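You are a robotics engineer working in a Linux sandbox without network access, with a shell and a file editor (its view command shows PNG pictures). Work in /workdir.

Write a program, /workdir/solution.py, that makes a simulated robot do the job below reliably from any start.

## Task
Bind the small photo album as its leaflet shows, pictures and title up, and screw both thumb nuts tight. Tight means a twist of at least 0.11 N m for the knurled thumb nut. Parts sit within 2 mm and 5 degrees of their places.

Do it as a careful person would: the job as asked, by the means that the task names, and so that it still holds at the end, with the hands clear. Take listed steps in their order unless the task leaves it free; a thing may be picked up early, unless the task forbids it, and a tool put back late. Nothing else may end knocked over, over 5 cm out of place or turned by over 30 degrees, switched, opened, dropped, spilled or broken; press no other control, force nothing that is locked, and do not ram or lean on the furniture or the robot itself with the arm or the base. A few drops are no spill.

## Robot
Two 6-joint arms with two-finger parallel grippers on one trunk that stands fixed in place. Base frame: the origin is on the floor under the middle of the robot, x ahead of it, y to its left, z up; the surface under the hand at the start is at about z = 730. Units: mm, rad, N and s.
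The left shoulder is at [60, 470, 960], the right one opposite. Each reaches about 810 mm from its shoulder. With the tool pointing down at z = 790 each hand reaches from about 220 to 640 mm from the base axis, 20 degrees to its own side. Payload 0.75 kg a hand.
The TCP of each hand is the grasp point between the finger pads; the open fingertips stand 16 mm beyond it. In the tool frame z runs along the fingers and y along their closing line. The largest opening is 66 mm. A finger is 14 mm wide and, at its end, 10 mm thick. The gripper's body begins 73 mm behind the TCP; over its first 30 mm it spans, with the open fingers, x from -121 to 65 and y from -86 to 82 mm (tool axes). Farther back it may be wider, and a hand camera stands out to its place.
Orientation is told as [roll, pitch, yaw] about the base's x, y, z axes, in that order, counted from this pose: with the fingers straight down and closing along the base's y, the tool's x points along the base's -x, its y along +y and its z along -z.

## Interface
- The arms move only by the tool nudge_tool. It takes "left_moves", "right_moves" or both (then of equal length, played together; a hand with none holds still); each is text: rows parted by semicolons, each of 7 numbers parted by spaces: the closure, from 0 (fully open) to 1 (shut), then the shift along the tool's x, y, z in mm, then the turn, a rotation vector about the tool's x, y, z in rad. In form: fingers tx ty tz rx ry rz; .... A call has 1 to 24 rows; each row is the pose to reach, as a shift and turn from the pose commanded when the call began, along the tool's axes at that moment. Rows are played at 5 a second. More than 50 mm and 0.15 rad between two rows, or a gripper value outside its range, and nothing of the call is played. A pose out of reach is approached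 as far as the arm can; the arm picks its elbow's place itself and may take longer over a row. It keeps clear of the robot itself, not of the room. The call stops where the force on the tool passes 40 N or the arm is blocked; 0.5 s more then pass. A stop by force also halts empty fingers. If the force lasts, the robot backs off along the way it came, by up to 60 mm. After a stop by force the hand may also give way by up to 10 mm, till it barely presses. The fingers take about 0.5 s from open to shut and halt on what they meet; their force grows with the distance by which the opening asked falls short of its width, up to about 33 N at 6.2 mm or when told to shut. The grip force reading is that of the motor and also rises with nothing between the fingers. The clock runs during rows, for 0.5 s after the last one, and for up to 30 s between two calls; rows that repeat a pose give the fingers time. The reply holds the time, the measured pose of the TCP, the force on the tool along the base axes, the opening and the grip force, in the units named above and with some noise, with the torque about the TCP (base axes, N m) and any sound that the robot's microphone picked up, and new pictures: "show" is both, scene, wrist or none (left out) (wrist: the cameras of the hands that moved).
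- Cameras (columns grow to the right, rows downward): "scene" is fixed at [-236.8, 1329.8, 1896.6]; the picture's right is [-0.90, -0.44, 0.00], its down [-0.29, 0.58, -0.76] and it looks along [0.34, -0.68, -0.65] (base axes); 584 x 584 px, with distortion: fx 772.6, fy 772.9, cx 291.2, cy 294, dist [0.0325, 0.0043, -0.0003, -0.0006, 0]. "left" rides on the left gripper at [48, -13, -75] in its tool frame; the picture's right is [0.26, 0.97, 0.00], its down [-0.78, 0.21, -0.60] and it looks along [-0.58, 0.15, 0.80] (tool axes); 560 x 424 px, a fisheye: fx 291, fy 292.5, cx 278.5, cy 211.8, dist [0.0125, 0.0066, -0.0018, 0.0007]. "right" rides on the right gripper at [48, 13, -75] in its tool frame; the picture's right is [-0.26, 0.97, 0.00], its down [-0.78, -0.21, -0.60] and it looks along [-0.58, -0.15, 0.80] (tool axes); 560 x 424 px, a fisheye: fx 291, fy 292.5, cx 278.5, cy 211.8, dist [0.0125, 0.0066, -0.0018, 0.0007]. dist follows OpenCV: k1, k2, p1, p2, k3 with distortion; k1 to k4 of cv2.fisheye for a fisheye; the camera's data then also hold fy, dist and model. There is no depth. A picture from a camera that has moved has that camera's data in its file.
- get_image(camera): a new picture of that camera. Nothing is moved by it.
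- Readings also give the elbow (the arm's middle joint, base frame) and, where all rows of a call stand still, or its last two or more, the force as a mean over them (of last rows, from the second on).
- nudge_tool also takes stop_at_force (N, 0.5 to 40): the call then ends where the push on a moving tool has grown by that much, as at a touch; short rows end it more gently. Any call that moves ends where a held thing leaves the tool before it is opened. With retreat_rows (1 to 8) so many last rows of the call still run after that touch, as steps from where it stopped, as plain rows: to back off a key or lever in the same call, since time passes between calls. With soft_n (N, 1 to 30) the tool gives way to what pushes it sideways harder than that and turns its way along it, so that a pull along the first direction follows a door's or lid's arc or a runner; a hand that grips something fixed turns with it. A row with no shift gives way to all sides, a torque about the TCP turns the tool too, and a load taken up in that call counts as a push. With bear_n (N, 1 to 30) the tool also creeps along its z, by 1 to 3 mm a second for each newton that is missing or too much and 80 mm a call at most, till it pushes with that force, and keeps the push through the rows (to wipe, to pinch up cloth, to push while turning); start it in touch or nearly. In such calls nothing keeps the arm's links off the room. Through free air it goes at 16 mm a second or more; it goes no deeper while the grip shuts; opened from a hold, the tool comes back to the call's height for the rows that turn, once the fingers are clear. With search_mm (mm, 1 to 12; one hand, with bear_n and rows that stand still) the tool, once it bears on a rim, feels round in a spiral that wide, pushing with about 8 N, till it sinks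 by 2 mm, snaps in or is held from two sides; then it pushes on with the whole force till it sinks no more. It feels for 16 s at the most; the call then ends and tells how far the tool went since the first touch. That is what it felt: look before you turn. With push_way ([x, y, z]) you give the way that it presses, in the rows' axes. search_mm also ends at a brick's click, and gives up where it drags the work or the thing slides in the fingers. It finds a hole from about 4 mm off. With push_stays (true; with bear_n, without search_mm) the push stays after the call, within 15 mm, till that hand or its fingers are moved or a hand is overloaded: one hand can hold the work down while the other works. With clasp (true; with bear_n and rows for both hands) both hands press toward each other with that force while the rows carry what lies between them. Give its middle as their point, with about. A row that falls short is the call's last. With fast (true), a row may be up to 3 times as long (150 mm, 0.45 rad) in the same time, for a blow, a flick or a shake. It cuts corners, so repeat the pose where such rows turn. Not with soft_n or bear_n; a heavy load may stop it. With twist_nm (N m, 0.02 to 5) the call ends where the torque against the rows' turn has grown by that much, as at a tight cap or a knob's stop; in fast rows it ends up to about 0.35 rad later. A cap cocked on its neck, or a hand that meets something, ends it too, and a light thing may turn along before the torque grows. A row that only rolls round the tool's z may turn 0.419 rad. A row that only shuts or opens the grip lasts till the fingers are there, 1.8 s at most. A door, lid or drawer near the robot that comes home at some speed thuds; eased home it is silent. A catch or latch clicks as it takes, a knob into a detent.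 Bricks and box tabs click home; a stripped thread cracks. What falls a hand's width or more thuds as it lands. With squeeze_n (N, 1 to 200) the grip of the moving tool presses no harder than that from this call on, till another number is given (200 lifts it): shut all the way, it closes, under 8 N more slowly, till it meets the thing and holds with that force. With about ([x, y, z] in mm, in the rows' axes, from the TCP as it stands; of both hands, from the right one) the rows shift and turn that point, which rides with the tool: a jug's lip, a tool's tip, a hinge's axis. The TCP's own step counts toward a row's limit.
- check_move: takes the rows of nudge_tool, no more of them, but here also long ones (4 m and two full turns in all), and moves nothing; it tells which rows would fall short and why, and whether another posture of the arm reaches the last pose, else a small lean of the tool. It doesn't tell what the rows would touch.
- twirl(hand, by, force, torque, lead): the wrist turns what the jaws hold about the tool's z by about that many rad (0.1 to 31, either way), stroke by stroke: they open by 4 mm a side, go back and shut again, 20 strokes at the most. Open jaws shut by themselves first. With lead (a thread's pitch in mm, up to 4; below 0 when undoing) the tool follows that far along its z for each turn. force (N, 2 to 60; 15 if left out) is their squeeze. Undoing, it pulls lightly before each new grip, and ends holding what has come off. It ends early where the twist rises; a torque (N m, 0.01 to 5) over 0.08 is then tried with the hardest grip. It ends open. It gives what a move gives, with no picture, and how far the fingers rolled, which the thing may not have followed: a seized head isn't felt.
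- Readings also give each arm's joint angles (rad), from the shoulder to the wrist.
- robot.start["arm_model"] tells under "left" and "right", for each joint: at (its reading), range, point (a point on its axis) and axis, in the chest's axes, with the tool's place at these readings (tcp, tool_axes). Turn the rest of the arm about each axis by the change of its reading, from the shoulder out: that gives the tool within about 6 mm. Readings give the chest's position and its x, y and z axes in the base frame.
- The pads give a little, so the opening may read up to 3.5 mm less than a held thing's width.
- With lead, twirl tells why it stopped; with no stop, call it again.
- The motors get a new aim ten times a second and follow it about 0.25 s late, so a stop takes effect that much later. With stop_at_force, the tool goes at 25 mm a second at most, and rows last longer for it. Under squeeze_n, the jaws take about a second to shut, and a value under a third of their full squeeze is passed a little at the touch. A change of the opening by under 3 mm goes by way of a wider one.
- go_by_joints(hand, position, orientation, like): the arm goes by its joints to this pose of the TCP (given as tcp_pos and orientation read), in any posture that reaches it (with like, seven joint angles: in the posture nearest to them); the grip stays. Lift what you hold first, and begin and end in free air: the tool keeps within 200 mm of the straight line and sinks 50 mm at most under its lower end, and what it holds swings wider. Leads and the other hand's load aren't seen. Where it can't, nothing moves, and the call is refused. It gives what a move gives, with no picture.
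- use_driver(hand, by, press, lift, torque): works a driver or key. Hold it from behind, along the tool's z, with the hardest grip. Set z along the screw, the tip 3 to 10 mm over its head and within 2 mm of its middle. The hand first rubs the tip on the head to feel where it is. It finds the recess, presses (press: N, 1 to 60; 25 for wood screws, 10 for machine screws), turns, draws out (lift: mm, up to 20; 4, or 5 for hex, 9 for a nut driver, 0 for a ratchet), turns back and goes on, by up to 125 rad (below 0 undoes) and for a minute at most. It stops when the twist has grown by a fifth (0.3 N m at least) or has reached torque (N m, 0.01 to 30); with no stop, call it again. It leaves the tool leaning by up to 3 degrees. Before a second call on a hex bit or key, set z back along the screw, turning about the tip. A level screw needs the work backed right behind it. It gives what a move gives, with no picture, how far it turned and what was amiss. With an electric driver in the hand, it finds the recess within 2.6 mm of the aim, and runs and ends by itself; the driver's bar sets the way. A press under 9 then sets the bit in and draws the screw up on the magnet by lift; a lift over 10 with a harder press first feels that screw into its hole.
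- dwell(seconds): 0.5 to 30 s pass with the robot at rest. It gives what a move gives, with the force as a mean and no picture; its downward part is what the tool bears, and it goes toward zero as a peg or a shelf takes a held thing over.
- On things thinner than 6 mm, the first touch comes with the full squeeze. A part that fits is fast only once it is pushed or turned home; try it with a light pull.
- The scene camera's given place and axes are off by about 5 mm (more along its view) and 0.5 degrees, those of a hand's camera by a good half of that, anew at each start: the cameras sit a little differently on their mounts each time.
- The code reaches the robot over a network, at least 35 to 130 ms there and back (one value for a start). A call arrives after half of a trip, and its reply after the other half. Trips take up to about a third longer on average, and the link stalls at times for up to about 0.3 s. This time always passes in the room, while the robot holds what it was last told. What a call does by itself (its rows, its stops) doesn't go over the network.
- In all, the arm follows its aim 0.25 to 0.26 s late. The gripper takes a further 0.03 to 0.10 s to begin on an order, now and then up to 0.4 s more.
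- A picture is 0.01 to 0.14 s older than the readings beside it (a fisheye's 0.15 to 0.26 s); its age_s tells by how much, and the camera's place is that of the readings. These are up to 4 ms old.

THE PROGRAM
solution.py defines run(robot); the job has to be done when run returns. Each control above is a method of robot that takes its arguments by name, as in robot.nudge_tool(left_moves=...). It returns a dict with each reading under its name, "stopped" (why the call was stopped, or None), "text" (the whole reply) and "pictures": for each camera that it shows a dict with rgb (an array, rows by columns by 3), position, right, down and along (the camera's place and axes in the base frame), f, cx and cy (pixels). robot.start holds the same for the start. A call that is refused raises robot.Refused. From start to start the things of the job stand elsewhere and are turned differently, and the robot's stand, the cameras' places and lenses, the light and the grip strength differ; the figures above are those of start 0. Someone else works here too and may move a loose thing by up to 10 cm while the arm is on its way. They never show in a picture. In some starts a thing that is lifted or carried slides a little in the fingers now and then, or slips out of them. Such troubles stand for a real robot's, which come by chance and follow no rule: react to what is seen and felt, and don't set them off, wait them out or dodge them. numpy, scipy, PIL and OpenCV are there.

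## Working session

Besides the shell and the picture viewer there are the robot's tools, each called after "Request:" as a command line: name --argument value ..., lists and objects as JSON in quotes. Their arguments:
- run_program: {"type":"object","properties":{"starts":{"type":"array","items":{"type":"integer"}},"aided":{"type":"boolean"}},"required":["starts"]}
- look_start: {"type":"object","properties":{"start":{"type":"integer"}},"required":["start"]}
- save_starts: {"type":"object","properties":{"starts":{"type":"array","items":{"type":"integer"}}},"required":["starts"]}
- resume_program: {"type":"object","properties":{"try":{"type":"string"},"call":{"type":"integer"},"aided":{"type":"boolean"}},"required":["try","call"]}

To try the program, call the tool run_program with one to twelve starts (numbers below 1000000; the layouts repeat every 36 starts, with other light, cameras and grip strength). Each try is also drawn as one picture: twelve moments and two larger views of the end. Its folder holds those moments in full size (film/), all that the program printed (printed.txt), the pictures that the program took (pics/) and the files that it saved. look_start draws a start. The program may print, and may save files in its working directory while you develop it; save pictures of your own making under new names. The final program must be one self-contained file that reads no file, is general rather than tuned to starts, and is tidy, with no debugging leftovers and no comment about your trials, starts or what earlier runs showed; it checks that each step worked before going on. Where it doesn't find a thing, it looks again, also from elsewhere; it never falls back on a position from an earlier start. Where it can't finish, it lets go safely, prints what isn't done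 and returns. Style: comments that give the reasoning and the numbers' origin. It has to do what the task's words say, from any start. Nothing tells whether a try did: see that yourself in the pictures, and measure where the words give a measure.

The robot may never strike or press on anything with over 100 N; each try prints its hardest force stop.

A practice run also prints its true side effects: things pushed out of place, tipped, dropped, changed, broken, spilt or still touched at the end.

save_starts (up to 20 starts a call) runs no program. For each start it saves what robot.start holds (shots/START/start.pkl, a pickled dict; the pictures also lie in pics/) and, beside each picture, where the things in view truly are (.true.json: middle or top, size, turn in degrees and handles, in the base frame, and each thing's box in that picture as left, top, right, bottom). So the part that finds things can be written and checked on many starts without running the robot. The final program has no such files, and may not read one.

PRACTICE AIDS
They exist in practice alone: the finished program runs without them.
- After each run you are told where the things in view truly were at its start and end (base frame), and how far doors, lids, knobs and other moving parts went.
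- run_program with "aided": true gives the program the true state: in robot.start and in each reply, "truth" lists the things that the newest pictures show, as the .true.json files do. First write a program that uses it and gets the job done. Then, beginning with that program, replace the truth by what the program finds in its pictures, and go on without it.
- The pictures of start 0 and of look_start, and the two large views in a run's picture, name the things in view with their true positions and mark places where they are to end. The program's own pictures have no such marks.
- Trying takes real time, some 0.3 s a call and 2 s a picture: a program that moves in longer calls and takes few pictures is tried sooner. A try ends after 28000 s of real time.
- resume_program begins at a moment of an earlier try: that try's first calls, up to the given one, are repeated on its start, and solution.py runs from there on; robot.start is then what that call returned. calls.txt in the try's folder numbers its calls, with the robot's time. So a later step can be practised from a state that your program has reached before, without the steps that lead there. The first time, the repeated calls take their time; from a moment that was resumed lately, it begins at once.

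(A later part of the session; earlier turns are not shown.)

```bash
cd /workdir && cat src/k_job.py
```

```text
# ------------------------------------------------------------------------------------- the job

# Where to aim, relative to the posts, when a part has met their tips instead of going on.
RETRIES = [(0, 0), (0, 0), (0, 1.6), (0, -1.6), (1.6, 0), (-1.6, 0)]
STROKE = 2.85       # the last joint tightens from this reading to its negative; its range is 3.14
TWIST = 0.15        # N m: the 0.11 that is asked for, and a third more


class Job(Hands):
    """Does one step after another, each chosen by what the pictures show at that time."""

    def __init__(self, robot):
        super().__init__(robot)
        self.scene, self.failures, self.searches = None, [], 0
        self.part, self.hold = None, None       # what is in the hand, and how

    @property
    def done(self):
        return self.scene is not None and sum(self.scene.nutted.values()) == 2

    def step(self):
        if self.scene is None:
            self.scene = self.survey()
            tell(self.scene)  # dbg
        for x, tight in self.scene.nutted.items():
            if not tight:
                return self.screw(x)
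        for part in self.scene.parts:
            if self.scene.is_threaded(part.shape, part.pose):
                return self.accept(part)
        plan = choose(self.scene, self.arms, self.failures)
        if plan is None:
            self.searches += 1
            say('search for', self.scene.next_shape.name)  # dbg
            self.search(self.scene, self.searches)
            tell(self.scene)  # dbg
            return
        plan = self.approach(plan)
        if isinstance(plan, Pull):
            self.pull(plan)
        elif plan:
            self.take(plan)
            if not (plan.wanted and self.seat()):
                self.lay_down()

    def approach(self, plan):
        """Looks at a part from close by. Returns the plan as it then stands, if it still holds."""
        self.use(plan.arm)
        say('PLAN', describe(plan))  # dbg
        self.arm.grip(FULL_OPENING)
        height = max(40, Relief(self.scene, None).lift(plan.tool[None], FRONT_COVER)[0] + 15)
        self.arm.travel(backed(plan.tool, height + 55))
        views = [self.arm.look()]
        self.arm.glide(backed(plan.tool, height))
        self.scene.update(views + [self.arm.look()])
        anew = choose(self.scene, self.arms, self.failures, plan)
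        say('  anew', describe(anew))  # dbg
        if anew is None or anew.arm is not plan.arm or anew.part is not plan.part:
            return None
        step = step_between(plan.tool, anew.tool)
        if np.linalg.norm(step[:3]) > 35 or np.linalg.norm(step[3:]) > 0.4:
            return None
        return anew

    def take(self, plan):
        arm, part, shape = self.arm, plan.part, plan.part.shape
        arm.grip(opening_for(shape))
        arm.glide(backed(plan.tool, 28), 10)
        arm.glide(backed(plan.tool, 14), 6)
        arm.trim(backed(plan.tool, 14), [(0, 0, FINGERTIP)], 0.9)
        self.failures.append(plan.tool)
        # Fingers that can't reach the full depth are pressed lightly on what is beneath them.
        arm.sink(arm.tool[2, 3] - plan.tool[2, 3] + min(plan.lift, 2.0), 4)
        say('  down', sb(plan.tool, arm.tool))  # dbg
        arm.grip(0)
        say('  closed', arm.opening, sb(plan.tool, arm.tool))  # dbg
        if not self.may_hold(shape):
            raise Setback(f"the fingers missed the {shape.name}")
        self.part, self.hold = part, centred(shape, inverse(arm.tool) @ part.pose, arm.opening)
        arm.glide(backed(arm.tool, 45), 8)
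        self.measure_hold()
        self.failures.pop()
        self.scene.ground.free[self.scene.ground.cells(carry(part.pose, shape.top(2, 6)))] = 1

    def may_hold(self, shape):
        """Whether the opening suits a part; a page may be held by its photos, 36 mm wide."""
        least = 30 if shape.is_page else shape.width - 5
        return least < self.arm.opening < shape.width + 3

    def measure_hold(self):
        """Measures how the part sits in the fingers; it may have slid or pitched in them."""
        arm, shape = self.arm, self.part.shape
        view = arm.look()
        if not self.may_hold(shape):
            raise Setback(f"the {shape.name} has slipped out")
        roll = 0.005 if shape is SPACER_STRIP else 0.06     # a spacer is too narrow to show it
        doubts = [spread(3, 1, 2, roll, 0.06, 0.015), spread(10, 2, 6, 2.5 * roll, 0.25, 0.03)]
        if shape is NUT:
            doubts = [spread(2, 0.5, 1, 0.01, 0.01, 0.01), spread(4, 0.5, 3, 0.01, 0.01, 0.01)]
        for doubt in doubts:
            fit = Fit(shape, [view], arm.tool @ self.hold, doubt)
            say('  hold', sb(self.hold, inverse(arm.tool) @ fit.pose), 'n%d %.2f' % (fit.support, fit.share), arm.opening)  # dbg
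            if believable(fit) and fit.share > 0.5:
                break
        if believable(fit):
            self.hold = inverse(arm.tool) @ fit.pose
        elif shape is not NUT:      # the fingers hide most of a nut
            raise Setback(f"the {shape.name} isn't to be seen in the fingers")

    def let_go(self, place):
        """Opens the fingers and draws back; the part is taken to lie at this pose."""
        arm, part = self.arm, self.part
        arm.relax()
        arm.grip(opening_for(part.shape))
        self.part = None
        part.put_at(place)
        arm.glide(backed(arm.tool, 50), 8)
        arm.grip(FULL_OPENING)
        return part

    def seat(self):
        """Puts the held part in its place. Returns False if it can't be done with this hold."""
        plan = plan_seating(self.scene, self.arm, self.part, self.hold)
        if plan is None:
            return False
        return (self.set_on_post if self.part.shape is NUT else self.thread)(plan[0])

    def holding(self, place, height, aside=(0, 0)):
        """The tool's pose that has the held part at a height over a place."""
        return pose((*aside, height)) @ place @ inverse(self.hold)

    def heights(self):
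        """How far each hole of the held part is above its seat."""
        return self.scene.offsets(self.part.shape, self.arm.tool @ self.hold)[1]

    def thread(self, seat):
        """Lowers a leaf over both posts. It is on once it has sunk well below their tips."""
        arm, shape, tips = self.arm, self.part.shape, POST_TOP - self.scene.stack_height
        arm.travel(self.holding(seat, tips + 35))
        self.measure_hold()
        for aside in RETRIES:
            plan = plan_seating(self.scene, arm, self.part, self.hold, [seat])
            if plan is None:
                break
            arm.glide(self.holding(seat, tips + 15, aside), 7)
            arm.glide(self.holding(seat, tips + 5, aside), 4)
            self.measure_hold()
            arm.trim(self.holding(seat, tips + 5, aside), carry(self.hold, shape.holes), 0.6)
            say('  over', sb(raised(seat, tips), arm.tool @ self.hold))  # dbg
            depth = np.clip(tips - plan[1], 7, 10)
            arm.sink(self.heights().mean() - tips + depth, 3)
            self.measure_hold()
            say('  in', sb(raised(seat, tips), arm.tool @ self.hold), self.heights() - tips, 'lift %.1f' % plan[1])  # dbg
            if self.heights().max() < tips - depth / 2:
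                if self.heights().mean() > plan[1] + 2:
                    arm.glide(self.holding(seat, plan[1]), 4, free=False)
                self.inspect(self.let_go(seat))
                return True
            arm.glide(raised(arm.tool, 25), 6, free=False)
        arm.rise()
        return False

    def set_on_post(self, seat):
        """Lowers a nut onto its post, where it holds so that lifting it would lift the album.

        It sinks by only 3.5 mm, and a picture doesn't tell its height that well. So it is first
        touched down on the front cover, 35 mm from the post.
        """
        arm, scene = self.arm, self.scene
        beside = seat.copy()
        beside[:3, 3] = carry(scene.jig, (0.45 * scene.free_post, 10, scene.stack_height))
        arm.travel(self.holding(beside, 30))
        for aside in RETRIES:
            self.measure_hold()
            arm.glide(self.holding(beside, 20), 8)
            arm.glide(self.holding(beside, 3), 4)
            if all(arm.press(5) > 1.0 for _ in range(5)):
                raise Setback("the nut doesn't meet the front cover")
            # The picture is sure only across its line of sight.
            nut = arm.tool @ self.hold
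            sight = nut[:3, 3] - arm.kinematics.camera_pose(arm.joints)[:3, 3]
            say('  gauge %.1f' % (nut[2, 3] - beside[2, 3]))  # dbg
            self.hold = inverse(arm.tool) @ pose(sight * (beside - nut)[2, 3] / sight[2]) @ nut
            arm.glide(self.holding(beside, 28), 8)
            arm.glide(self.holding(seat, NUT_SINKS + 18, aside), 8)
            arm.glide(self.holding(seat, NUT_SINKS + 5, aside), 4)
            arm.trim(self.holding(seat, NUT_SINKS + 5, aside), [self.hold[:3, 3]], 0.5)
            say('  over', sb(seat, arm.tool @ self.hold))  # dbg
            arm.sink(self.heights()[0], 3)
            any(arm.press(5) < 1.0 for _ in range(3))
            say('  in', sb(seat, arm.tool @ self.hold))  # dbg
            if self.heights()[0] < 0.6 * NUT_SINKS:
                self.let_go(seat)
                return True
            arm.glide(raised(arm.tool, 20), 6, free=False)
        arm.rise()
        return False

    def inspect(self, part):
        """Measures where a part that was just let go has come to lie."""
        views = [self.arm.look()]
        self.arm.glide(backed(self.arm.tool, 40))
        views.append(self.arm.look())
        fit = confirmed(part.shape, views, part.pose, spread(2, 2, 3, 0.04, 0.04, 0.02), part.shape is NUT)
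        say('  PLACED', part.shape.name, fit and (sb(part.pose, fit.pose), round(fit.support), round(fit.share, 2)))  # dbg
        if fit:
            part.take_over(fit)
        else:
            self.scene.parts.remove(part)
            self.look_at(self.scene, part.middle)

    def accept(self, part):
        """Takes a part that is on the posts into the album."""
        scene = self.scene
        if part.shape is NUT:
            scene.nutted[scene.free_post] = False
        else:
            if scene.offsets(part.shape, part.pose)[1].max() > 2.5:
                self.press_down(part)
            scene.stacked.append(part.shape)
        scene.parts.remove(part)
        self.failures.clear()
        self.searches = 0
        say('DONE', part.shape.name)  # dbg

    def upright_over(self, spot):
        """Takes the arm that best reaches a spot, and returns its tool's pose, fingertips there."""
        places = [tool_pose(*spot + (0, 0, FINGERTIP), yaw) for yaw in np.arange(8) * np.pi / 4]
        options = [(reach_costs(arm, place[None])[0] + 0.1 * (arm is not self.arm), arm, place)
                   for arm in self.arms for place in places if arm.reaches(place, raised(place, 60))]
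        if not options:
            raise Setback("no hand reaches the posts")
        _, arm, place = min(options, key=lambda option: option[0])
        self.use(arm)
        return place

    def press_down(self, part):
        """Pushes a leaf that hangs on the posts down, beside the hole that is higher."""
        say('  press down', self.scene.offsets(part.shape, part.pose))  # dbg
        higher = max(part.shape.holes, key=lambda hole: carry(part.pose, hole)[2])
        spot = carry(part.pose, higher * (0.6, 1, 1))
        place = self.upright_over(np.r_[spot[:2], JIG_TOP + self.scene.stack_height])
        self.arm.grip(0)
        self.arm.travel(raised(place, 45))
        self.arm.glide(raised(place, -2), 4, free=False)
        self.arm.glide(raised(place, 45), 10)

    def lay_down(self):
        """Lays the held part where it is out of the way and easy to take again."""
        arm, part = self.arm, self.part
        grasp = inverse(self.hold)
        if part.shape is NUT:       # as nearly upright as the hand can set it down
            grasp = (tool_pose(0, 0, NUT_HEAD + 1.5, 0, np.clip(tilt_of(grasp), TILTS[0], TILTS[-1]))
                     @ pose(-carry(self.hold, (0, 0, NUT_HEAD))))
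        place = plan_parking(self.scene, self.arms, arm, part, grasp)
        say('  lay down', place is not None and show(place))  # dbg
        if place is None:
            place, grasp = part.pose, inverse(self.hold)
        arm.travel(backed(place @ grasp, 45))
        if part.shape is not NUT:
            self.measure_hold()
            grasp = inverse(self.hold)
        arm.glide(backed(place @ grasp, 14), 10)
        arm.glide(place @ grasp, 5, free=False)
        self.let_go(place).laid = True

    def pull(self, plan):
        arm = self.arm
        self.failures.append(plan.tool)
        arm.grip(0)
        # The fingers go in and out along their own length, under the edge of the robot's stand.
        arm.glide(plan.tool @ pose((0, 0, -40)), 10)
        arm.glide(plan.tool @ pose((0, 0, -12)), 8)
        arm.glide(raised(plan.tool, -1.5), 4, free=False)
        say('  hook', sb(plan.tool, arm.tool))  # dbg
        arm.glide(pose(plan.way) @ raised(plan.tool, -1.5), 6, free=False)
        arm.glide(pose(-0.15 * plan.way) @ raised(arm.tool, 8), 6, free=False)
        arm.glide(raised(arm.tool, 50))
        self.scene.parts.remove(plan.part)
        self.look_at(self.scene, plan.part.middle + plan.way / 2)

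    def screw(self, x):
        """Runs a nut down its post, in strokes of the last joint alone, until it resists twice.

        The arm stops a quarter of a second late, and meanwhile the fingers roll off a nut that is
        fast. So the strokes are slow, and slower still once the nut has resisted.
        """
        place = self.upright_over(self.scene.post(x)[:3, 3] - (0, 0, 1))
        arm, resisted = self.arm, False
        place = place @ pose(rotation=(0, 0, arm.joints_for(place)[5] * arm.kinematics.unscrews
                                       - STROKE))
        arm.grip(opening_for(NUT))
        arm.travel(raised(place, 30))
        for stroke in range(16):
            if np.linalg.norm((arm.tool - place)[:3, 3]) > 3:
                arm.glide(raised(place, 14), 6)
                arm.glide(raised(place, 1), 4)
            arm.trim(place, [(0, 0, FINGERTIP)], 0.6 if stroke == 0 or resisted else 1.2)
            arm.relax()
            arm.grip(0)
            if not self.may_hold(NUT):
                del self.scene.nutted[x]
                raise Setback("there is no nut on the post")
            before = arm.tool  # dbg
            if stroke % 8 == 0:     # a light push makes the thread catch
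                arm.press(3)
            try:
                r = arm.roll(*((STROKE - 1.5, 0.07) if resisted else (-STROKE, 0.22)), twist_nm=TWIST)
                resisted = False
                say('    ', stroke, 'free', (before - place)[:3, 3], (arm.tool - place)[:3, 3], r[arm.side + '_ft_torque'][2], r[arm.side + '_gripper_force'])  # dbg
            except Stopped as stop:
                self.scene.nutted[x], resisted = resisted and "torque" in str(stop), True
                say('    ', stroke, 'STOP', (before - place)[:3, 3], (arm.tool - place)[:3, 3], 'at %.2f' % (arm.joints[5] * arm.kinematics.unscrews))  # dbg
                arm.take_aim()
            arm.relax()
            arm.grip(opening_for(NUT))
            if self.scene.nutted[x]:
                return arm.glide(raised(arm.tool, 50), 8)
            if np.linalg.norm((arm.tool - place)[:2, 3]) > 3:
                arm.glide(raised(arm.tool, 20), 6)
            arm.roll(STROKE)
        raise Setback("the nut doesn't come tight")

    def recover(self):
        """After a setback: gets clear, lays down what is still held and looks at what has become."""
        arm, scene = self.arm, self.scene
        arm.take_aim()
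        arm.grip(0 if self.part else min(FULL_OPENING, max(arm.opening + 8, opening_for(NUT))))
        spot = carry(arm.tool, (0, 0, FINGERTIP))
        if self.part and not self.may_hold(self.part.shape):
            scene.parts.remove(self.part)
            self.part = None
        elif self.part and scene.is_threaded(self.part.shape, arm.tool @ self.hold):
            self.let_go(arm.tool @ self.hold)
        arm.rise()
        if self.part:
            self.lay_down()
        elif scene:
            self.look_at(scene, spot)
            tell(scene)  # dbg


def centred(shape, hold, opening):
    """A hold as the jaws make it: they turn a part square and push it to their middle."""
    if shape is NUT:
        return pose((0, -carry(hold, (0, 0, NUT_HEAD))[1], 0)) @ hold
    side = np.sign(hold[1, 1])
    along = unit(hold[:3, 0] * (1, 0, 1))
    across = (0, side, 0) if shape is SPACER_STRIP else unit(hold[:3, 1] - hold[:3, 1] @ along * along)
    # A page that is held by its photos sits off the middle; the pads give by about 1.3 mm.
    aside = side * max(0.0, shape.width - opening - 1.3) / 2 * shape.is_page
    return pose((hold[0, 3], aside, hold[2, 3]),
                np.column_stack([along, across, np.cross(along, across)]))


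def run(robot):
    robot = Tap(robot)  # dbg
    job, setbacks, shaken = Job(robot), 0, False
    for _ in range(50):
        try:
            if shaken:
                job.recover()
            shaken = False
            job.step()
        except (Setback, robot.Refused) as setback:
            say('SETBACK', setback)  # dbg
            setbacks, shaken = setbacks + 1, True
        if job.done or setbacks > 5 or job.searches > 2:
            break
    job.arm.park()
    print(len(job.scene.stacked), job.scene.nutted, 'setbacks', setbacks, 'calls', robot.n, 'cpu %.0f' % time.process_time())  # dbg
```

Request:
run_program --starts '[3,6,10,11]'

```text
start 3: the program ran to its end; ended at 1462 s after 784 calls; force stops 0; side effects: none; picture: runs/022_start3/film.png
truly, at the start (base frame, mm): blue album page middle [503.0, 135.0, 748.0], turned -1.0 degrees; album spacer middle [277.0, 323.0, 747.0], turned 70.0 degrees; orange album page middle [516.0, -107.0, 748.0], turned -129.0 degrees; album spacer middle [336.0, 375.0, 743.0], turned 71.0 degrees; yellow album page middle [437.0, 215.0, 750.0], turned -180.0 degrees; album spacer middle [371.0, 281.0, 748.0], turned -90.0 degrees; green album page middle [321.0, -139.0, 737.0], turned 178.0 degrees; album spacer middle [444.0, 340.0, 731.0], turned 92.0 degrees; album front cover middle [527.0, 45.0, 748.0], turned 12.0 degrees; knurled thumb nut middle [641.0, -145.0, 737.0], turned -130.0 degrees; knurled thumb nut middle [414.0, 66.0, 737.0], turned -55.0 degrees; spacer rest middle [350.0, 281.0, 738.0], turned -1.0 degrees; album back cover middle [335.0, 0.0, 762.0], turned -90.0 degrees; pink mailer right inner wall middle [373.0, 444.0, 731.0], turned to 0.0 degrees (shut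 90.0, open 0.0); pink mailer right wall top middle [373.0, 474.0, 731.0], turned to 0.0 degrees (shut 90.0, open 0.0); page rest middle [520.0, 34.0, 738.0], turned -91.0 degrees
truly, at the end (base frame, mm): blue album page middle [335.0, 1.0, 750.0], turned -91.0 degrees; album spacer middle [356.0, 1.0, 756.0], turned -91.0 degrees; orange album page middle [335.0, 1.0, 755.0], turned -91.0 degrees; album spacer middle [356.0, 1.0, 766.0], turned -91.0 degrees; yellow album page middle [335.0, 1.0, 760.0], turned -90.0 degrees; album spacer middle [357.0, 1.0, 761.0], turned 89.0 degrees; green album page middle [335.0, 1.0, 765.0], turned -91.0 degrees; album spacer middle [357.0, 1.0, 751.0], turned -91.0 degrees; album front cover middle [335.0, 1.0, 770.0], turned -91.0 degrees; knurled thumb nut middle [357.0, 60.0, 778.0], turned 150.0 degrees; knurled thumb nut middle [356.0, -60.0, 778.0], turned 91.0 degrees; pink mailer right front ear middle [299.0, 515.0, 732.0], turned to -0.0 degrees (shut 90.0, open 0.0); pink mailer right outer wall middle [374.0, 505.0, 732.0], turned to 0.0 degrees (shut 90.0, open 0.0); pink mailer right wall top middle [374.0, 474.0, 732.0], turned to -0.0 degrees (shut 90.0, open 0.0); pink mailer right inner wall middle [373.0, 444.0, 731.0], turned to 0.0 degrees (shut 90.0, open 0.0); pink mailer right back ear middle [449.0, 514.0, 732.0], turned to 0.0 degrees (shut 90.0, open 0.0)
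truly, parts that move: pink mailer right inner wall turns from 90 (shut) to 0 (open) degrees: 0 at the start, 0 to 0 on the way, 0 at the end; pink mailer right wall top turns from 90 (shut) to 0 (open) degrees: 0 at the start, 0 to 0 on the way, -0 at the end; pink mailer right back ear turns from 90 (shut) to 0 (open) degrees: 0 at the start, 0 to 0 on the way, 0 at the end; pink mailer right front ear turns from 90 (shut) to 0 (open) degrees: -0 at the start, -0 to -0 on the way, -0 at the end; pink mailer right outer wall turns from 90 (shut) to 0 (open) degrees: -0 at the start, -0 to -0 on the way, 0 at the end; pink mailer right lid wing turns from 90 (shut) to 0 (open) degrees: 0 at the start, 0 to 0 on the way, 0 at the end
9 {60.0: True, -60.0: True} setbacks 3 calls 784 cpu 103

start 6: the program ran to its end; ended at 1060 s after 543 calls; force stops 0; side effects: none; picture: runs/022_start6/film.png
truly, at the start (base frame, mm): blue album page middle [469.0, 52.0, 747.0], turned 179.0 degrees; album spacer middle [274.0, 178.0, 739.0], turned 97.0 degrees; orange album page middle [532.0, -200.0, 748.0], turned 2.0 degrees; album spacer middle [421.0, 325.0, 747.0], turned 114.0 degrees; yellow album page middle [363.0, 323.0, 751.0], turned 63.0 degrees; album spacer middle [318.0, 369.0, 747.0], turned -63.0 degrees; green album page middle [529.0, -111.0, 748.0], turned 2.0 degrees; album spacer middle [588.0, 208.0, 740.0], turned -101.0 degrees; album front cover middle [527.0, -22.0, 748.0], turned 2.0 degrees; knurled thumb nut middle [271.0, 61.0, 737.0], turned -149.0 degrees; knurled thumb nut middle [381.0, -139.0, 737.0], turned -104.0 degrees; album back cover middle [335.0, 0.0, 762.0], turned -90.0 degrees; spacer rest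 middle [388.0, 296.0, 738.0], turned 25.0 degrees; page rest middle [527.0, -22.0, 738.0], turned -88.0 degrees; pink mailer right inner wall middle [369.0, 418.0, 731.0], turned to -0.0 degrees (shut 90.0, open 0.0); pink mailer right wall top middle [369.0, 448.0, 731.0], turned to -0.0 degrees (shut 90.0, open 0.0)
truly, at the end (base frame, mm): blue album page middle [335.0, -1.0, 750.0], turned -90.0 degrees; album spacer middle [356.0, -1.0, 751.0], turned -90.0 degrees; orange album page middle [335.0, 0.0, 755.0], turned -90.0 degrees; album spacer middle [357.0, 0.0, 756.0], turned -90.0 degrees; yellow album page middle [335.0, -1.0, 760.0], turned -90.0 degrees; album spacer middle [356.0, 0.0, 761.0], turned 90.0 degrees; green album page middle [334.0, 0.0, 765.0], turned -90.0 degrees; album spacer middle [588.0, 208.0, 737.0], turned -101.0 degrees; album front cover middle [527.0, -22.0, 748.0], turned 2.0 degrees; knurled thumb nut middle [381.0, -139.0, 737.0], turned -104.0 degrees; pink mailer right front ear middle [294.0, 489.0, 731.0], turned to -0.0 degrees (shut 90.0, open 0.0); pink mailer right outer wall middle [369.0, 479.0, 731.0], turned to -0.0 degrees (shut 90.0, open 0.0); pink mailer right wall top middle [369.0, 448.0, 731.0], turned to -0.0 degrees (shut 90.0, open 0.0); pink mailer right inner wall middle [369.0, 418.0, 731.0], turned to -0.0 degrees (shut 90.0, open 0.0); pink mailer middle [369.0, 595.0, 731.0], turned -90.0 degrees; pink mailer front wall middle [293.0, 595.0, 731.0], turned to 0.0 degrees (shut 90.0, open 0.0)
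truly, parts that move: pink mailer right inner wall turns from 90 (shut) to 0 (open) degrees: -0 at the start, -0 to -0 on the way, -0 at the end; pink mailer right wall top turns from 90 (shut) to 0 (open) degrees: -0 at the start, -0 to -0 on the way, -0 at the end; pink mailer right front ear turns from 90 (shut) to 0 (open) degrees: -0 at the start, -0 to -0 on the way, -0 at the end; pink mailer right outer wall turns from 90 (shut) to 0 (open) degrees: -0 at the start, -0 to -0 on the way, -0 at the end; pink mailer right back ear turns from 90 (shut) to 0 (open) degrees: 0 at the start, 0 to 0 on the way, 0 at the end; pink mailer right lid wing turns from 90 (shut) to 0 (open) degrees: 0 at the start, 0 to 0 on the way, 0 at the end; pink mailer front wall turns from 90 (shut) to 0 (open) degrees: 0 at the start, 0 to 0 on the way, 0 at the end; pink mailer back wall turns from 90 (shut) to 0 (open) degrees: -0 at the start, -0 to -0 on the way, -0 at the end
7 {} setbacks 1 calls 543 cpu 124

start 10: the program ran to its end; ended at 549 s after 209 calls; force stops 0; side effects: none; picture: runs/022_start10/film.png
truly, at the start (base frame, mm): blue album page middle [443.0, 388.0, 741.0], turned -89.0 degrees; album spacer middle [280.0, 284.0, 747.0], turned -80.0 degrees; orange album page middle [458.0, 73.0, 746.0], turned 108.0 degrees; album spacer middle [324.0, 291.0, 747.0], turned -81.0 degrees; yellow album page middle [298.0, 247.0, 751.0], turned -106.0 degrees; album spacer middle [367.0, 298.0, 747.0], turned -81.0 degrees; green album page middle [511.0, -185.0, 744.0], turned 82.0 degrees; album spacer middle [476.0, 97.0, 747.0], turned 53.0 degrees; album front cover middle [569.0, 240.0, 744.0], turned -93.0 degrees;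 knurled thumb nut middle [406.0, -25.0, 737.0], turned -41.0 degrees; knurled thumb nut middle [269.0, -46.0, 737.0], turned -147.0 degrees; spacer rest middle [346.0, 295.0, 738.0], turned 9.0 degrees; album back cover middle [335.0, 0.0, 762.0], turned -90.0 degrees; pink mailer right inner wall middle [369.0, 418.0, 731.0], turned to -0.0 degrees (shut 90.0, open 0.0); pink mailer right wall top middle [369.0, 448.0, 731.0], turned to -0.0 degrees (shut 90.0, open 0.0); pink mailer right outer wall middle [369.0, 479.0, 731.0], turned to -0.0 degrees (shut 90.0, open 0.0)
truly, at the end (base frame, mm): blue album page middle [471.0, 392.0, 734.0], turned -88.0 degrees; album spacer middle [280.0, 284.0, 747.0], turned -80.0 degrees; orange album page middle [458.0, 73.0, 746.0], turned 108.0 degrees; album spacer middle [324.0, 291.0, 747.0], turned -81.0 degrees; yellow album page middle [298.0, 247.0, 751.0], turned -106.0 degrees; album spacer middle [367.0, 298.0, 747.0], turned -81.0 degrees; green album page middle [511.0, -185.0, 744.0], turned 82.0 degrees; album spacer middle [476.0, 97.0, 747.0], turned 53.0 degrees; album front cover middle [569.0, 240.0, 744.0], turned -93.0 degrees; knurled thumb nut middle [406.0, -25.0, 737.0], turned -41.0 degrees; knurled thumb nut middle [269.0, -46.0, 737.0], turned -147.0 degrees; pink mailer right outer wall middle [326.0, 499.0, 732.0], turned to 0.1 degrees (shut 90.0, open 0.0); pink mailer right wall top middle [321.0, 468.0, 732.0], turned to -0.1 degrees (shut 90.0, open 0.0); pink mailer right inner wall middle [316.0, 439.0, 732.0], turned to 0.1 degrees (shut 90.0, open 0.0); pink mailer right back ear middle [401.0, 496.0, 732.0], turned to 0.2 degrees (shut 90.0, open 0.0); pink mailer right front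 ear middle [253.0, 520.0, 732.0], turned to 0.1 degrees (shut 90.0, open 0.0)
truly, parts that move: pink mailer right inner wall turns from 90 (shut) to 0 (open) degrees: -0 at the start, -0 to 0.1 on the way, 0.1 at the end; pink mailer right wall top turns from 90 (shut) to 0 (open) degrees: -0 at the start, -0.1 to -0 on the way, -0.1 at the end; pink mailer right outer wall turns from 90 (shut) to 0 (open) degrees: -0 at the start, -0 to 0.1 on the way, 0.1 at the end; pink mailer right front ear turns from 90 (shut) to 0 (open) degrees: -0 at the start, -0 to 0.1 on the way, 0.1 at the end; pink mailer right back ear turns from 90 (shut) to 0 (open) degrees: -0 at the start, -0 to 0.2 on the way, 0.2 at the end; pink mailer right lid wing turns from 90 (shut) to 0 (open) degrees: 0 at the start, 0 to 0.1 on the way, -0 at the end; pink mailer front wall turns from 90 (shut) to 0 (open) degrees: 0 at the start, 0 to 0 on the way, 0 at the end; pink mailer tuck flap turns from 90 (shut) to 0 (open) degrees: 0 at the start, 0 to 0 on the way, 0 at the end
0 {} setbacks 1 calls 209 cpu 118

start 11: the program ran to its end; ended at 1439 s after 775 calls; force stops 1, the hardest at 40 N; side effects: none; picture: runs/022_start11/film.png
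truly, at the start (base frame, mm): blue album page middle [283.0, 344.0, 751.0], turned -1.0 degrees; album spacer middle [463.0, 398.0, 731.0], turned -138.0 degrees; orange album page middle [377.0, -126.0, 744.0], turned -153.0 degrees; album spacer middle [271.0, 328.0, 747.0], turned -97.0 degrees; yellow album page middle [485.0, 356.0, 743.0], turned 76.0 degrees; album spacer middle [315.0, 323.0, 747.0], turned -97.0 degrees; green album page middle [525.0, 91.0, 744.0], turned 87.0 degrees; album spacer middle [359.0, 317.0, 747.0], turned -97.0 degrees; album front cover middle [411.0, 123.0, 748.0], turned -63.0 degrees; knurled thumb nut middle [229.0, 175.0, 737.0], turned 159.0 degrees; knurled thumb nut middle [544.0, 11.0, 737.0], turned 58.0 degrees; album back cover middle [285.0, 100.0, 762.0], turned -90.0 degrees; page rest middle [450.0, 82.0, 738.0], turned -87.0 degrees; spacer rest middle [293.0, 325.0, 738.0], turned -7.0 degrees; pink mailer right inner wall middle [320.0, 518.0, 731.0], turned to -0.0 degrees (shut 90.0, open 0.0); pink mailer right wall top middle [320.0, 548.0, 731.0], turned to -0.0 degrees (shut 90.0, open 0.0)
truly, at the end (base frame, mm): blue album page middle [285.0, 100.0, 750.0], turned -90.0 degrees; album spacer middle [306.0, 100.0, 761.0], turned -91.0 degrees; orange album page middle [285.0, 100.0, 755.0], turned -91.0 degrees; album spacer middle [306.0, 100.0, 766.0], turned -91.0 degrees; yellow album page middle [285.0, 100.0, 760.0], turned -91.0 degrees; album spacer middle [307.0, 100.0, 756.0], turned -91.0 degrees; green album page middle [285.0, 100.0, 765.0], turned -91.0 degrees; album spacer middle [307.0, 100.0, 751.0], turned -90.0 degrees; album front cover middle [285.0, 100.0, 770.0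], turned -91.0 degrees; knurled thumb nut middle [306.0, 40.0, 778.0], turned 33.0 degrees; knurled thumb nut middle [307.0, 160.0, 778.0], turned -70.0 degrees; pink mailer right inner wall middle [320.0, 518.0, 731.0], turned to -0.0 degrees (shut 90.0, open 0.0); pink mailer right wall top middle [320.0, 548.0, 731.0], turned to -0.0 degrees (shut 90.0, open 0.0); pink mailer right outer wall middle [320.0, 579.0, 731.0], turned to -0.0 degrees (shut 90.0, open 0.0); pink mailer right back ear middle [395.0, 589.0, 731.0], turned to 0.0 degrees (shut 90.0, open 0.0); pink mailer right front ear middle [244.0, 589.0, 731.0], turned to -0.0 degrees (shut 90.0, open 0.0)
truly, parts that move: pink mailer right inner wall turns from 90 (shut) to 0 (open) degrees: -0 at the start, -0 to -0 on the way, -0 at the end; pink mailer right wall top turns from 90 (shut) to 0 (open) degrees: -0 at the start, -0 to -0 on the way, -0 at the end; pink mailer right outer wall turns from 90 (shut) to 0 (open) degrees: -0 at the start, -0 to -0 on the way, -0 at the end; pink mailer right back ear turns from 90 (shut) to 0 (open) degrees: 0 at the start, 0 to 0 on the way, 0 at the end; pink mailer right lid wing turns from 90 (shut) to 0 (open) degrees: 0 at the start, 0 to 0 on the way, 0 at the end; pink mailer right front ear turns from 90 (shut) to 0 (open) degrees: -0 at the start, -0 to -0 on the way, -0 at the end
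9 {60.0: True, -60.0: True} setbacks 1 calls 775 cpu 112
```

```bash
cd /workdir && cat src/g_arm.py src/h_scene.py
```

```text
# ------------------------------------------------------------------------------------ the arms

TRAVEL_HEIGHT = 875.0       # of the TCP: what it holds clears the robot's stand and the posts
# While a joint turns backward or forward, its aim leads it by about this much (rad), against its
# friction and the arm's weight; the shoulder's lead also grows with its load. These are first
# values, and each arm learns its own as it moves.
LEADS = np.array([[-2.5, -16, -12.5, -2, -3, -2], [2.5, 4, 2, 2, 3, 3]]) / 1000
LEADS_PER_LOAD = np.array([[0, -12, 0, 0, 0, 0], [0, -3, 0, 0, 0, 0]]) / 1000
LEAST_STEPS = np.array([1, 2, 3, 1, 1, 1]) / 1000       # a joint sticks or overshoots below these


class Setback(Exception):
    """A step didn't work out as planned; the job looks afresh and tries again."""


class Stopped(Setback):
    """The robot ended a move by itself; where it then aims is no longer known."""


def tool_pose(x, y, z, yaw, tilt=0.0):
    """Fingers down, the camera toward the yaw; a tilt lowers the camera's side."""
    return flat_pose(x, y, z, yaw + np.pi) @ pose(rotation=FINGERS_DOWN @ turn((0, -tilt, 0)))


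def backed(tool, distance):
    """The tool drawn back upward, but in the plane between its fingers if it leans sideways."""
    return pose(unit((0, 0, 1) - tool[2, 1] * tool[:3, 1]) * distance) @ tool


class Arm:
    """Moves one hand to true poses, allowing for the arm's errors, its sag and its friction."""

    def __init__(self, robot, side):
        self.robot, self.side = robot, side
        self.kinematics = Kinematics(robot.start, side)
        self.read(robot.start)
        self.aim, self.learnt, self.lessons = self.joints, LEADS.copy(), np.zeros((2, 6))
        self.closure, self.cast = 0.0, None

    def read(self, reply):
        # The tool's pose is read more finely than the joints are, so they are taken from it.
        rotation = Rotation.from_euler("xyz", reply[self.side + "_orientation"]).as_matrix()
        reading = pose(reply[self.side + "_tcp_pos"], rotation @ FINGERS_DOWN)
        joints = np.array(reply[self.side + "_joint angles"])[JOINTS]
        finer = self.kinematics.joints_for_reading(reading, joints)
        self.joints = joints if finer is None else finer
        self.opening = reply[self.side + "_gripper_width"]

    @property
    def tool(self):
        return self.kinematics.true_pose(self.joints)

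    def leads(self, joints):
        return self.learnt + LEADS_PER_LOAD * self.kinematics.loads(joints)[0]

    @property
    def neutral(self):
        """The aims at which the joints press on nothing and their friction alone holds them."""
        return self.joints + self.leads(self.joints).mean(0)

    def reaches(self, *places):
        return all(self.kinematics.joints_for(place) is not None for place in places)

    def joints_for(self, place):
        joints = self.kinematics.joints_for(place)
        if joints is None:
            raise Setback(f"the {self.side} hand can't reach {place[:3, 3].round()}")
        return joints

    def play(self, aims, **options):
        """Commands one row for each of the joints' aims. Rows count from the last command."""
        while len(aims):
            start = self.kinematics.read_pose(self.aim)
            steps = (step_between(start, self.kinematics.read_pose(aim)) for aim in aims[:24])
            steps = list(itertools.takewhile(lambda step: np.linalg.norm(step[3:]) < 3, steps))
            rows = ";".join(" ".join(f"{number:.5f}" for number in (self.closure, *step))
                            for step in steps)
            reply = self.robot.nudge_tool(**{self.side + "_moves": rows}, **options)
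            self.aim, aims = aims[len(steps) - 1], aims[len(steps):]
            self.read(reply)
            record(self, 'play', reply)  # dbg
            if reply["stopped"]:
                self.aim = self.neutral
                raise Stopped(f"the {self.side} hand was {reply['stopped']}")
        return reply

    def take_aim(self):
        """Commands the arm to stay where it stands, so that its last command is known again."""
        self.aim = self.neutral
        reading = self.kinematics.read_pose(self.aim)
        orientation = Rotation.from_matrix(reading[:3, :3] @ FINGERS_DOWN).as_euler("xyz")
        self.read(self.robot.go_by_joints(
            hand=self.side, position=reading[:3, 3].tolist(), orientation=orientation.tolist(),
            like=np.insert(self.joints, 2, 0).tolist()))

    def follow(self, path, free=True):
        """Takes the joints along a path. Their aims first take up the friction, then lead them.

        `free` tells that the hand will touch nothing, so that the move shows the leads.
        """
        before, wanted = self.joints, path[-1] - self.joints
        way, lead = ((wanted > 0).astype(int), range(6)), self.aim - before
        usual = self.leads(path[-1])[way]
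        # A joint that is still stuck under the usual lead needs more for a small step.
        stuck = free & ((lead - usual) * wanted > 0) & (abs(wanted) < 0.008)
        needed = np.where(abs(wanted) < LEAST_STEPS, self.aim - path[-1],
                          np.where(stuck, lead, usual))
        self.play([joints + lead + (needed - lead) * min(1.0, (row + 1) / 2)
                   for row, joints in enumerate([before, *path])])
        # Joints stick and slip, so one move tells little: the leads are a running mean.
        moved = free & ((self.joints - before) * np.sign(wanted) > 0.008)
        self.lessons[way] += moved
        self.learnt[way] += (moved * np.clip(self.aim - self.joints - usual, -0.008, 0.008)
                             / np.minimum(self.lessons[way] + 2, 12))

    def relax(self):
        self.play([self.neutral] * 2)

    def trim(self, place, points, tolerance):
        """Brings points that ride with the tool over the spots where a pose would put them.

        The big joints stick and slip by more than a millimetre, so the wrist does it alone.
        Returns how far the worst point still is off.
        """
        for left in range(5, -1, -1):
            tool, jacobian = self.kinematics.jacobian(self.joints)
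            misses = (carry(place, points) - carry(self.tool, points))[:, :2]
            worst = np.linalg.norm(misses, axis=1).max()
            if worst < tolerance or worst > 5 or not left:
                say('      trim', 5 - left, 'worst %.2f' % worst)  # dbg
                return worst
            slopes = np.vstack([(jacobian[:3, 3:].T + np.cross(jacobian[3:, 3:].T, lever)).T[:2]
                                for lever in np.asarray(points) @ tool[:3, :3].T])
            step = np.linalg.solve(slopes.T @ slopes + 400 * np.eye(3), slopes.T @ misses.ravel())
            self.follow([self.joints + np.r_[0, 0, 0, step] * share for share in self.eased(3)])

    @staticmethod
    def eased(rows):
        """Shares of a way that set off and arrive gently, at most 1.6 / rows apart."""
        rows = max(3, int(np.ceil(rows)))
        return (1 - np.cos(np.arange(1, rows + 1) * np.pi / rows)) / 2

    def glide(self, place, pace=20.0, free=True):
        """Goes straight to a pose nearby, at about `pace` mm a row."""
        start = self.tool
        step = step_between(start, place)
        rows = max(np.linalg.norm(step[:3]) / pace, np.linalg.norm(step[3:]) / 0.07)
        path, last = [], self.joints
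        for share in self.eased(rows):
            last = self.kinematics.joints_for_reading(stepped(start, step * share), last)
            if last is None:
                raise Setback(f"the {self.side} hand can't reach {place[:3, 3].round()}")
            path.append(last - self.kinematics.slack(last, self.kinematics.errors))
        self.follow(path, free)

    def sink(self, depth, pace):
        """Goes down from where the hand stands, so that a trim is kept, until it may touch."""
        self.glide(backed(self.tool, -depth), pace, free=False)

    def press(self, depth):
        """Lowers the shoulder alone, which drags nothing sideways; returns how far the hand sank.

        A hand that is held up presses with about a newton for each millimetre that it is short.
        """
        height, lever = self.tool[2, 3], self.kinematics.jacobian(self.joints)[1][2, 1]
        step = np.eye(6)[1] * -depth / lever
        self.follow([self.joints + step * share for share in self.eased(3)], free=False)
        return height - self.tool[2, 3]

    def roll(self, angle, pace=0.4, **options):
        """Turns the last joint alone, to an angle that counts anticlockwise from its middle."""
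        goal = np.r_[self.aim[:5], angle * self.kinematics.unscrews]
        rows = int(abs(goal[5] - self.aim[5]) / pace) + 1
        return self.play([*np.linspace(self.aim, goal, rows + 1)[1:], goal], **options)

    def swing(self, goal):
        """Turns all joints evenly, which keeps a hand that points down at about its height."""
        way = [self.kinematics.read_pose(joints) for joints in np.linspace(self.joints, goal, 9)]
        steps = np.array([step_between(*pair) for pair in itertools.pairwise(way)])
        rows = 8 * np.linalg.norm(steps.reshape(-1, 2, 3) / [[27], [0.082]], axis=2).max()
        self.follow([self.joints + (goal - self.joints) * share for share in self.eased(rows)])

    def rise(self, height=TRAVEL_HEIGHT):
        missing = height - self.tool[2, 3]
        if missing > 10:
            self.glide(raised(self.tool, missing))

    def travel(self, place):
        """Goes to a pose by way of the travelling height."""
        ways = [raised(place, max(0.0, TRAVEL_HEIGHT - less - place[2, 3])) for less in (0, 20, 40)]
        above = next((way for way in ways if self.reaches(way)), ways[0])
        goal = self.joints_for(above)
        self.rise()
        self.swing(goal)
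        if above[2, 3] > place[2, 3]:
            self.glide(place)

    def park(self):
        """Draws the hand back to its own side, clear of the work and of the other arm."""
        side = np.sign(self.kinematics.shoulder[1])
        self.travel(tool_pose(330, side * 500, 980, np.pi))

    def grip(self, opening, **options):
        self.closure = np.clip(1 - opening / FULL_OPENING, 0, 1)
        self.play([self.aim] * 3, **options)

    def look(self):
        """A picture, taken after the arm has had time to come to rest."""
        picture = self.play([self.aim] * 2, show="wrist")["pictures"][self.side]
        view = View(self.kinematics, picture, self.joints, self.opening)
        if self.cast is not None:
            view.balance(self.cast)
        record(self, 'look', view)  # dbg
        return view
# ----------------------------------------------------------------------------------- the scene

PARTS_LEVEL = 747.0     # most parts lie on a rest, with their upper side at about this height
UNMOVED = spread(1.5, 1.5, 1, 0.02, 0.012, 0.015)       # how a part seems to move between postures


def shown(view, colour, points):
    """How likely each point is to show a material, and whether the picture holds it at all."""
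    pixels = view.pixels(points).reshape(1, -1, 2)
    return sample(view.colour(colour), pixels)[0], sample(view.clear, pixels)[0] > 0


def share_shown(views, colour, points):
    likes, seen = np.hstack([shown(view, colour, points) for view in views])
    return (likes * seen).sum() / max(seen.sum(), len(points) / 5)


def plausible(fit):
    """Whether a part could rest there; the leaflet's drawings stand upright and higher."""
    return 715 < fit.pose[2, 3] < 800 and (fit.shape is NUT or lean_of(fit.pose) < 0.7)


def sightings_in(view, shapes):
    """What a picture shows of these kinds of parts. The finds stay with the picture."""
    unsought = [shape for shape in shapes if shape not in view.sightings]
    plan = Plan(view, PARTS_LEVEL) if unsought else None
    for shape in unsought:
        view.sightings[shape] = [Sighting(fit) for fit in find_in_view(shape, plan)
                                 if plausible(fit)]
    return [sighting for shape in shapes for sighting in view.sightings[shape]]


def jig_shown(view, place):
    """How clearly a picture shows pine around the back cover and posts on it, if it lies so."""
    rim = np.vstack([patch(190, 0, middle=(0, 42 * a)) for a in (-1, 1)])
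    posts = [np.array([(x, HOLE_Y, z) for z in range(10, 33, 2)]) for x in (-HOLE_X, HOLE_X)]
    return (share_shown([view], "pine", carry(place, rim))
            * min(share_shown([view], "brass", carry(place, post)) for post in posts)) ** 2


def landmarks(views):
    """Sightings of the covers and pages, for a calibration; as yet they may differ by 45 mm."""
    shapes, chosen = [BACK_COVER, FRONT_COVER, *PAGES], []
    finds = [(view, sighting) for view in views for sighting in sightings_in(view, shapes)]
    for shape in shapes:
        own = sorted(((view, s, s.place()) for view, s in finds if s.key is shape),
                     key=lambda find: find[1].support)
        votes = np.array([jig_shown(view, place) if shape is BACK_COVER else sighting.support
                          for view, sighting, place in own])
        if len(own) and votes.max() > 0.05:
            agree = np.array([[np.linalg.norm((a - b)[:2, 3]) < 45 and a[:3, 0] @ b[:3, 0] > 0.9
                               for *_, a in own] for *_, b in own])
            best = itertools.compress(own, agree[np.argmax(agree @ votes)])
            chosen += {view: sighting for view, sighting, _ in best}.values()
    return chosen


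class Ground:
    """Where the pictures have shown free table and pine wood; newer pictures outweigh older."""

    CELL = 3.0
    SPOTS = grid(np.arange(100, 790, CELL), np.arange(-520, 680, CELL))

    def __init__(self):
        self.free, self.pine, self.table = np.zeros((3, *self.SPOTS.shape[:2]), np.float32)

    def add(self, view):
        eye = view.pose[:3, 3] - (0, 0, TABLE)
        slant = np.linalg.norm(self.SPOTS[..., :2] - eye[:2], axis=2) / eye[2]
        trust = np.clip(1.4 - slant, 0, 0.7)        # none beyond 55 degrees off the plumb
        for height in (TABLE + 15, TABLE + 1):      # a rest's top and foot
            pixels = view.pixels(self.SPOTS + (0, 0, height))
            weight = trust * sample(view.clear, pixels)
            pine, bare = (sample(view.colour(name), pixels) for name in ("pine", "bare"))
            self.pine += weight * bare * (pine - 2 * (bare - pine) - self.pine) / 2
        self.free += weight * (sample(view.colour("table"), pixels) - self.free)
        # The table is what lies between the larger patches of its wood.
        wood = cv2.findNonZero(np.uint8(cv2.blur(self.free, (9, 9)) > 0.6))
        if wood is not None:
            cv2.fillConvexPoly(self.table, cv2.convexHull(wood), 1)

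    def cells(self, points):
        """The indices of the cells that hold these points."""
        index = np.int32((points[..., :2] - self.SPOTS[0, 0, :2]) / self.CELL + 0.5)
        return tuple(np.clip(index[..., 1 - k], 0, self.free.shape[k] - 1) for k in (0, 1))

    def rests(self, jig):
        """Pose and length of each rest: the rectangle that takes in most pine and least table."""
        pine, found = self.pine * self.table, []
        pine[self.cells(carry(jig, patch(260, 104, step=2)))] = -0.3
        for length in REST_LENGTHS:
            size = (round(length / self.CELL) | 1, round(REST_WIDTH / self.CELL) | 1)
            best, place = 0.1 * size[0] * size[1], None
            for turned, place_of in turned_maps(pine, pine > 0.3, self.SPOTS, (self.CELL,) * 2,
                                                (40, 16), 1.5):
                _, score, _, cell = cv2.minMaxLoc(box_sum(turned, size))
                if score > best:
                    best, place = score, raised(place_of(*cell), TABLE)
            if place is not None:
                found.append((place, length))
                pine[self.cells(carry(place, patch(length + 12, REST_WIDTH + 12, step=2)))] = -0.3
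        return found


def same_spot(shape, place, other):
    if shape is NUT:
        return np.linalg.norm((place - other)[:2] @ (0, 0, NUT_HEIGHT / 2, 1)) < 14
    return overlap(place, other, shape.width) > 0.45


class Part:
    """A loose part as it was last seen."""

    def __init__(self, shape, place):
        self.shape, self.support, self.laid = shape, 0, False
        self.put_at(place)

    def put_at(self, place):
        self.pose, self.covariance, self.views = place, spread(5, 5, 5, 0.1, 0.1, 0.1), []

    def take_over(self, fit):
        """Adopts a new fit, but keeps the pictures that showed the part better."""
        before = self.middle
        self.pose, self.covariance = fit.pose, fit.covariance
        moved = np.linalg.norm(self.middle - before)
        if moved > 5 or fit.support > 0.4 * self.support:
            self.support, self.views = fit.support, fit.views
        self.laid = self.laid and moved < 20

    @property
    def middle(self):
        return carry(self.pose, (0, 0, self.shape.height / 2))

    @property
    def may_be_rolled(self):
        """Whether a spacer may lean sideways, which the pictures hardly show.

        Rolled by over 11 degrees, its diagonal, it turns on in the jaws and levers the posts over.
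        Only one that rests on two different heights can lie so, unless it was laid there with care.
        """
        pitch, roll = abs(self.pose[2, :2])
        return self.shape is SPACER_STRIP and not self.laid and (pitch > 0.035 or roll > 0.26)

    def is_at(self, place):
        return same_spot(self.shape, place, self.pose)

    def gap_over(self, points):
        """How far the part's underside is above each point; NaN where it isn't above or below."""
        up = self.pose[2, :3]
        own = carry(inverse(self.pose), points)
        gaps = -own[:, 2] / up[2]
        inside = (abs(own + gaps[:, None] * up)[:, :2] < (LENGTH / 2, self.shape.width / 2)).all(1)
        return np.where(inside, gaps, np.nan)

    def lies_on(self, other):
        """Whether this part is in the way of lifting another."""
        if other is self or other.shape is NUT and self.shape is NUT:
            return False
        if self.shape is NUT:
            return other.gap_over(self.middle[None])[0] < 0
        points = carry(other.pose, other.shape.top(3) * (1, 1, 0.5))
        gaps = self.gap_over(points) + self.shape.thickness / 2
        shared = np.isfinite(gaps)
        if shared.sum() < 3:
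            return False
        evidence = np.clip(gaps[shared].mean() / 5, -1, 1)
        # Where a spacer meets a leaf, the colour tells better than the heights which is on top.
        for spacer, leaf, sign in ((self, other, 1), (other, self, -1)):
            if spacer.shape is SPACER_STRIP and leaf.shape not in (SPACER_STRIP, NUT):
                for view in spacer.views:
                    grey, seen = shown(view, "grey", points[shared])
                    evidence += sign * ((2 * grey - 1) * seen).sum() / (len(grey) + 40)
        return evidence > 0


class Scene:
    """The jig, the rests and the parts that are not yet on the posts."""

    def __init__(self, jig):
        self.jig = flat_pose(*jig[:2, 3], JIG_TOP, yaw_of(jig))
        self.ground, self.rests, self.parts = Ground(), [], []
        self.stacked = []       # the leaves on the posts
        self.nutted = {}        # for each post that has a nut, by its x: whether that is tight

    @property
    def stack_height(self):
        """The height at which the next leaf will rest; a spacer is as thick as the photos."""
        return COVER + sum(shape.thickness for shape in self.stacked)

    @property
    def next_shape(self):
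        return (LEAVES + [NUT])[len(self.stacked)]

    @property
    def free_post(self):
        return -HOLE_X if HOLE_X in self.nutted else HOLE_X

    def seats(self, shape):
        """The poses in which a part of this kind is in its place, if its turn were now."""
        if shape is NUT:
            return [self.post(self.free_post) @ flat_pose(0, 0, -NUT_SINKS, yaw)
                    for yaw in np.arange(12) * np.pi / 6]
        seat = self.jig @ pose((0, HOLE_Y - shape.hole_y, self.stack_height))
        return [seat, seat @ HALF_TURN] if shape is SPACER_STRIP else [seat]

    def post(self, x):
        """The pose of a post's tip."""
        return self.jig @ pose((x, HOLE_Y, POST_TOP))

    def offsets(self, shape, place):
        """For each hole of a part at this pose: its distance from its post, and its height over
        the place where it belongs."""
        seat = min(self.seats(shape), key=lambda seat: -seat[:3, 0] @ place[:3, 0])
        misses = carry(place, shape.holes) - carry(seat, shape.holes)
        return np.linalg.norm(misses[:, :2], axis=1), misses[:, 2]

    def is_threaded(self, shape, place):
        """Whether the part whose turn it is has the posts through its holes, if it lies so."""
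        aside, above = self.offsets(shape, place)
        if shape is NUT:    # one that stands beside the post is 8 mm from it at least
            return shape is self.next_shape and aside[0] < 6 and above[0] < NUT_SINKS + 2
        return (shape is self.next_shape and aside.max() < 3 and place[2, 2] > 0.95
                and -5 < above.min() and above.max() < POST_TOP - self.stack_height - 3)

    def is_over_seat(self, part):
        """Whether a loose part reaches over the stack."""
        points = carry(inverse(self.jig), carry(part.pose, part.shape.top()))
        over = (abs(points[:, :2]) < (LENGTH / 2 + 2, LEAF_WIDTH / 2 + 2)).all(1)
        return (over & (points[:, 2] > self.stack_height + 1)).any()

    def surface(self, without):
        """Points, a millimetre apart, on the upper side of everything but one part."""
        fixtures = [(raised(self.jig, TABLE - JIG_TOP), JIG)]
        fixtures += [(place, rest_patches(length)) for place, length in self.rests]
        points = [carry(place, patch(length, width, height, 1, middle))
                  for place, patches in fixtures for length, width, height, middle in patches]
        # Beside a spacer the photos of the page below stand as high as the spacer will.
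        top = self.stacked[-1] if self.stacked else BACK_COVER
        top = PAGES[0] if top.is_page else BACK_COVER
        things = [(top, raised(self.jig, self.stack_height - top.thickness))]
        things += [(NUT, self.post(x)) for x in self.nutted]
        things += [(part.shape, part.pose) for part in self.parts if part is not without]
        return np.vstack(points + [carry(place, shape.top(1)) for shape, place in things])

    def of(self, shape):
        return [part for part in self.parts if part.shape is shape]

    def update(self, views):
        """Takes in new pictures, made with empty hands."""
        shapes, finds = dict.fromkeys(LEAVES[len(self.stacked):] + [NUT]), []
        for view in views:
            self.ground.add(view)
            finds += [(view, sighting) for sighting in sightings_in(view, shapes)]
        self.rests = self.ground.rests(self.jig)
        finds.sort(key=lambda find: -find[1].support)
        self.parts = [part for shape in shapes for part in self.revise(shape, finds, views)]
        self.parts = [part for part in self.parts if not self.is_mirage(part)]

    def revise(self, shape, finds, views):
        """The parts of one kind: those that the pictures confirm or at least don't rule out."""
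        known, fits, found = self.of(shape), [], []
        for view, guess in [(view, s.place()) for view, s in finds if s.key is shape]:
            on_table = self.ground.table[self.ground.cells(guess[:3, 3])]
            if on_table and not any(same_spot(shape, guess, fit.pose) for _, fit in fits):
                fit = confirmed(shape, views, guess, first_doubt(view, guess), shape is NUT)
                fits += [(fit.support, fit)] if fit else []
        # What is known of a part counts too, unless a fresh find explains the pictures better.
        for part in known:
            fit = confirmed(shape, views, part.pose, part.covariance + UNMOVED)
            fits += [(1.2 * fit.support, fit)] if fit else []
        for _, fit in sorted(fits, key=lambda entry: -entry[0]):
            if not any(part.is_at(fit.pose) for part in found):
                found.append(next((part for part in known
                                   if part.is_at(fit.pose) and part not in found),
                                  Part(shape, fit.pose)))
                found[-1].take_over(fit)
        unseen = [part for part in known if part not in found
                  and not any(other.is_at(part.pose) for other in found)
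                  and share_shown(views, "bare", carry(part.pose, shape.core)) < 0.35 + 0.3 * (shape is NUT)]
        parts = sorted(found, key=lambda part: -part.support) + unseen
        return parts if shape in (SPACER_STRIP, NUT) else parts[:1]

    def is_mirage(self, part):
        """Whether a find is a part that is in its place already, or a spot in a photo."""
        if part.shape is SPACER_STRIP and self.stacked:
            top = self.seats(SPACER_STRIP)[0]
            below = part.middle[2] < top[2, 3] - 1 or self.stacked[-1] is SPACER_STRIP
            return below and part.is_at(top) and np.linalg.norm(part.middle - top[:3, 3]) < 9
        if part.shape is NUT:
            on_post = any(part.is_at(self.post(x)) for x in self.nutted)
            around = part.middle + ring(6) * 6
            return on_post or any((leaf.gap_over(around) > -PAGE_PHOTOS).all()
                                  for leaf in self.parts if leaf.shape.is_page)
        return False


def confirmed(shape, views, guess, doubt, any_way_up=False):
    """A fit to the four pictures that show a spot best, if two of them bear it out."""
    def worth(view):
        seen = shown(view, "bare", carry(guess, shape.top(10)))[1].mean()
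        return seen / np.linalg.norm(view.pose[:3, 3] - guess[:3, 3]) ** 2 if seen > 0.25 else 0

    views = sorted(filter(worth, views), key=worth)[-4:]
    if len(views) < 2:
        return None
    fit = Fit(shape, views, guess, doubt)
    if any_way_up and believable(fit):
        fit = fit_nut(views, fit.pose)
    least = (8, 0.5) if shape is NUT else (12, 0.25)
    agreeing = sum(w.sum() > least[0] and w.mean() > least[1] for w in fit.weights if len(w))
    solid = share_shown(views, "bare", carry(fit.pose, shape.core)) < 0.2
    return fit if believable(fit) and plausible(fit) and agreeing >= 2 and solid else None
```

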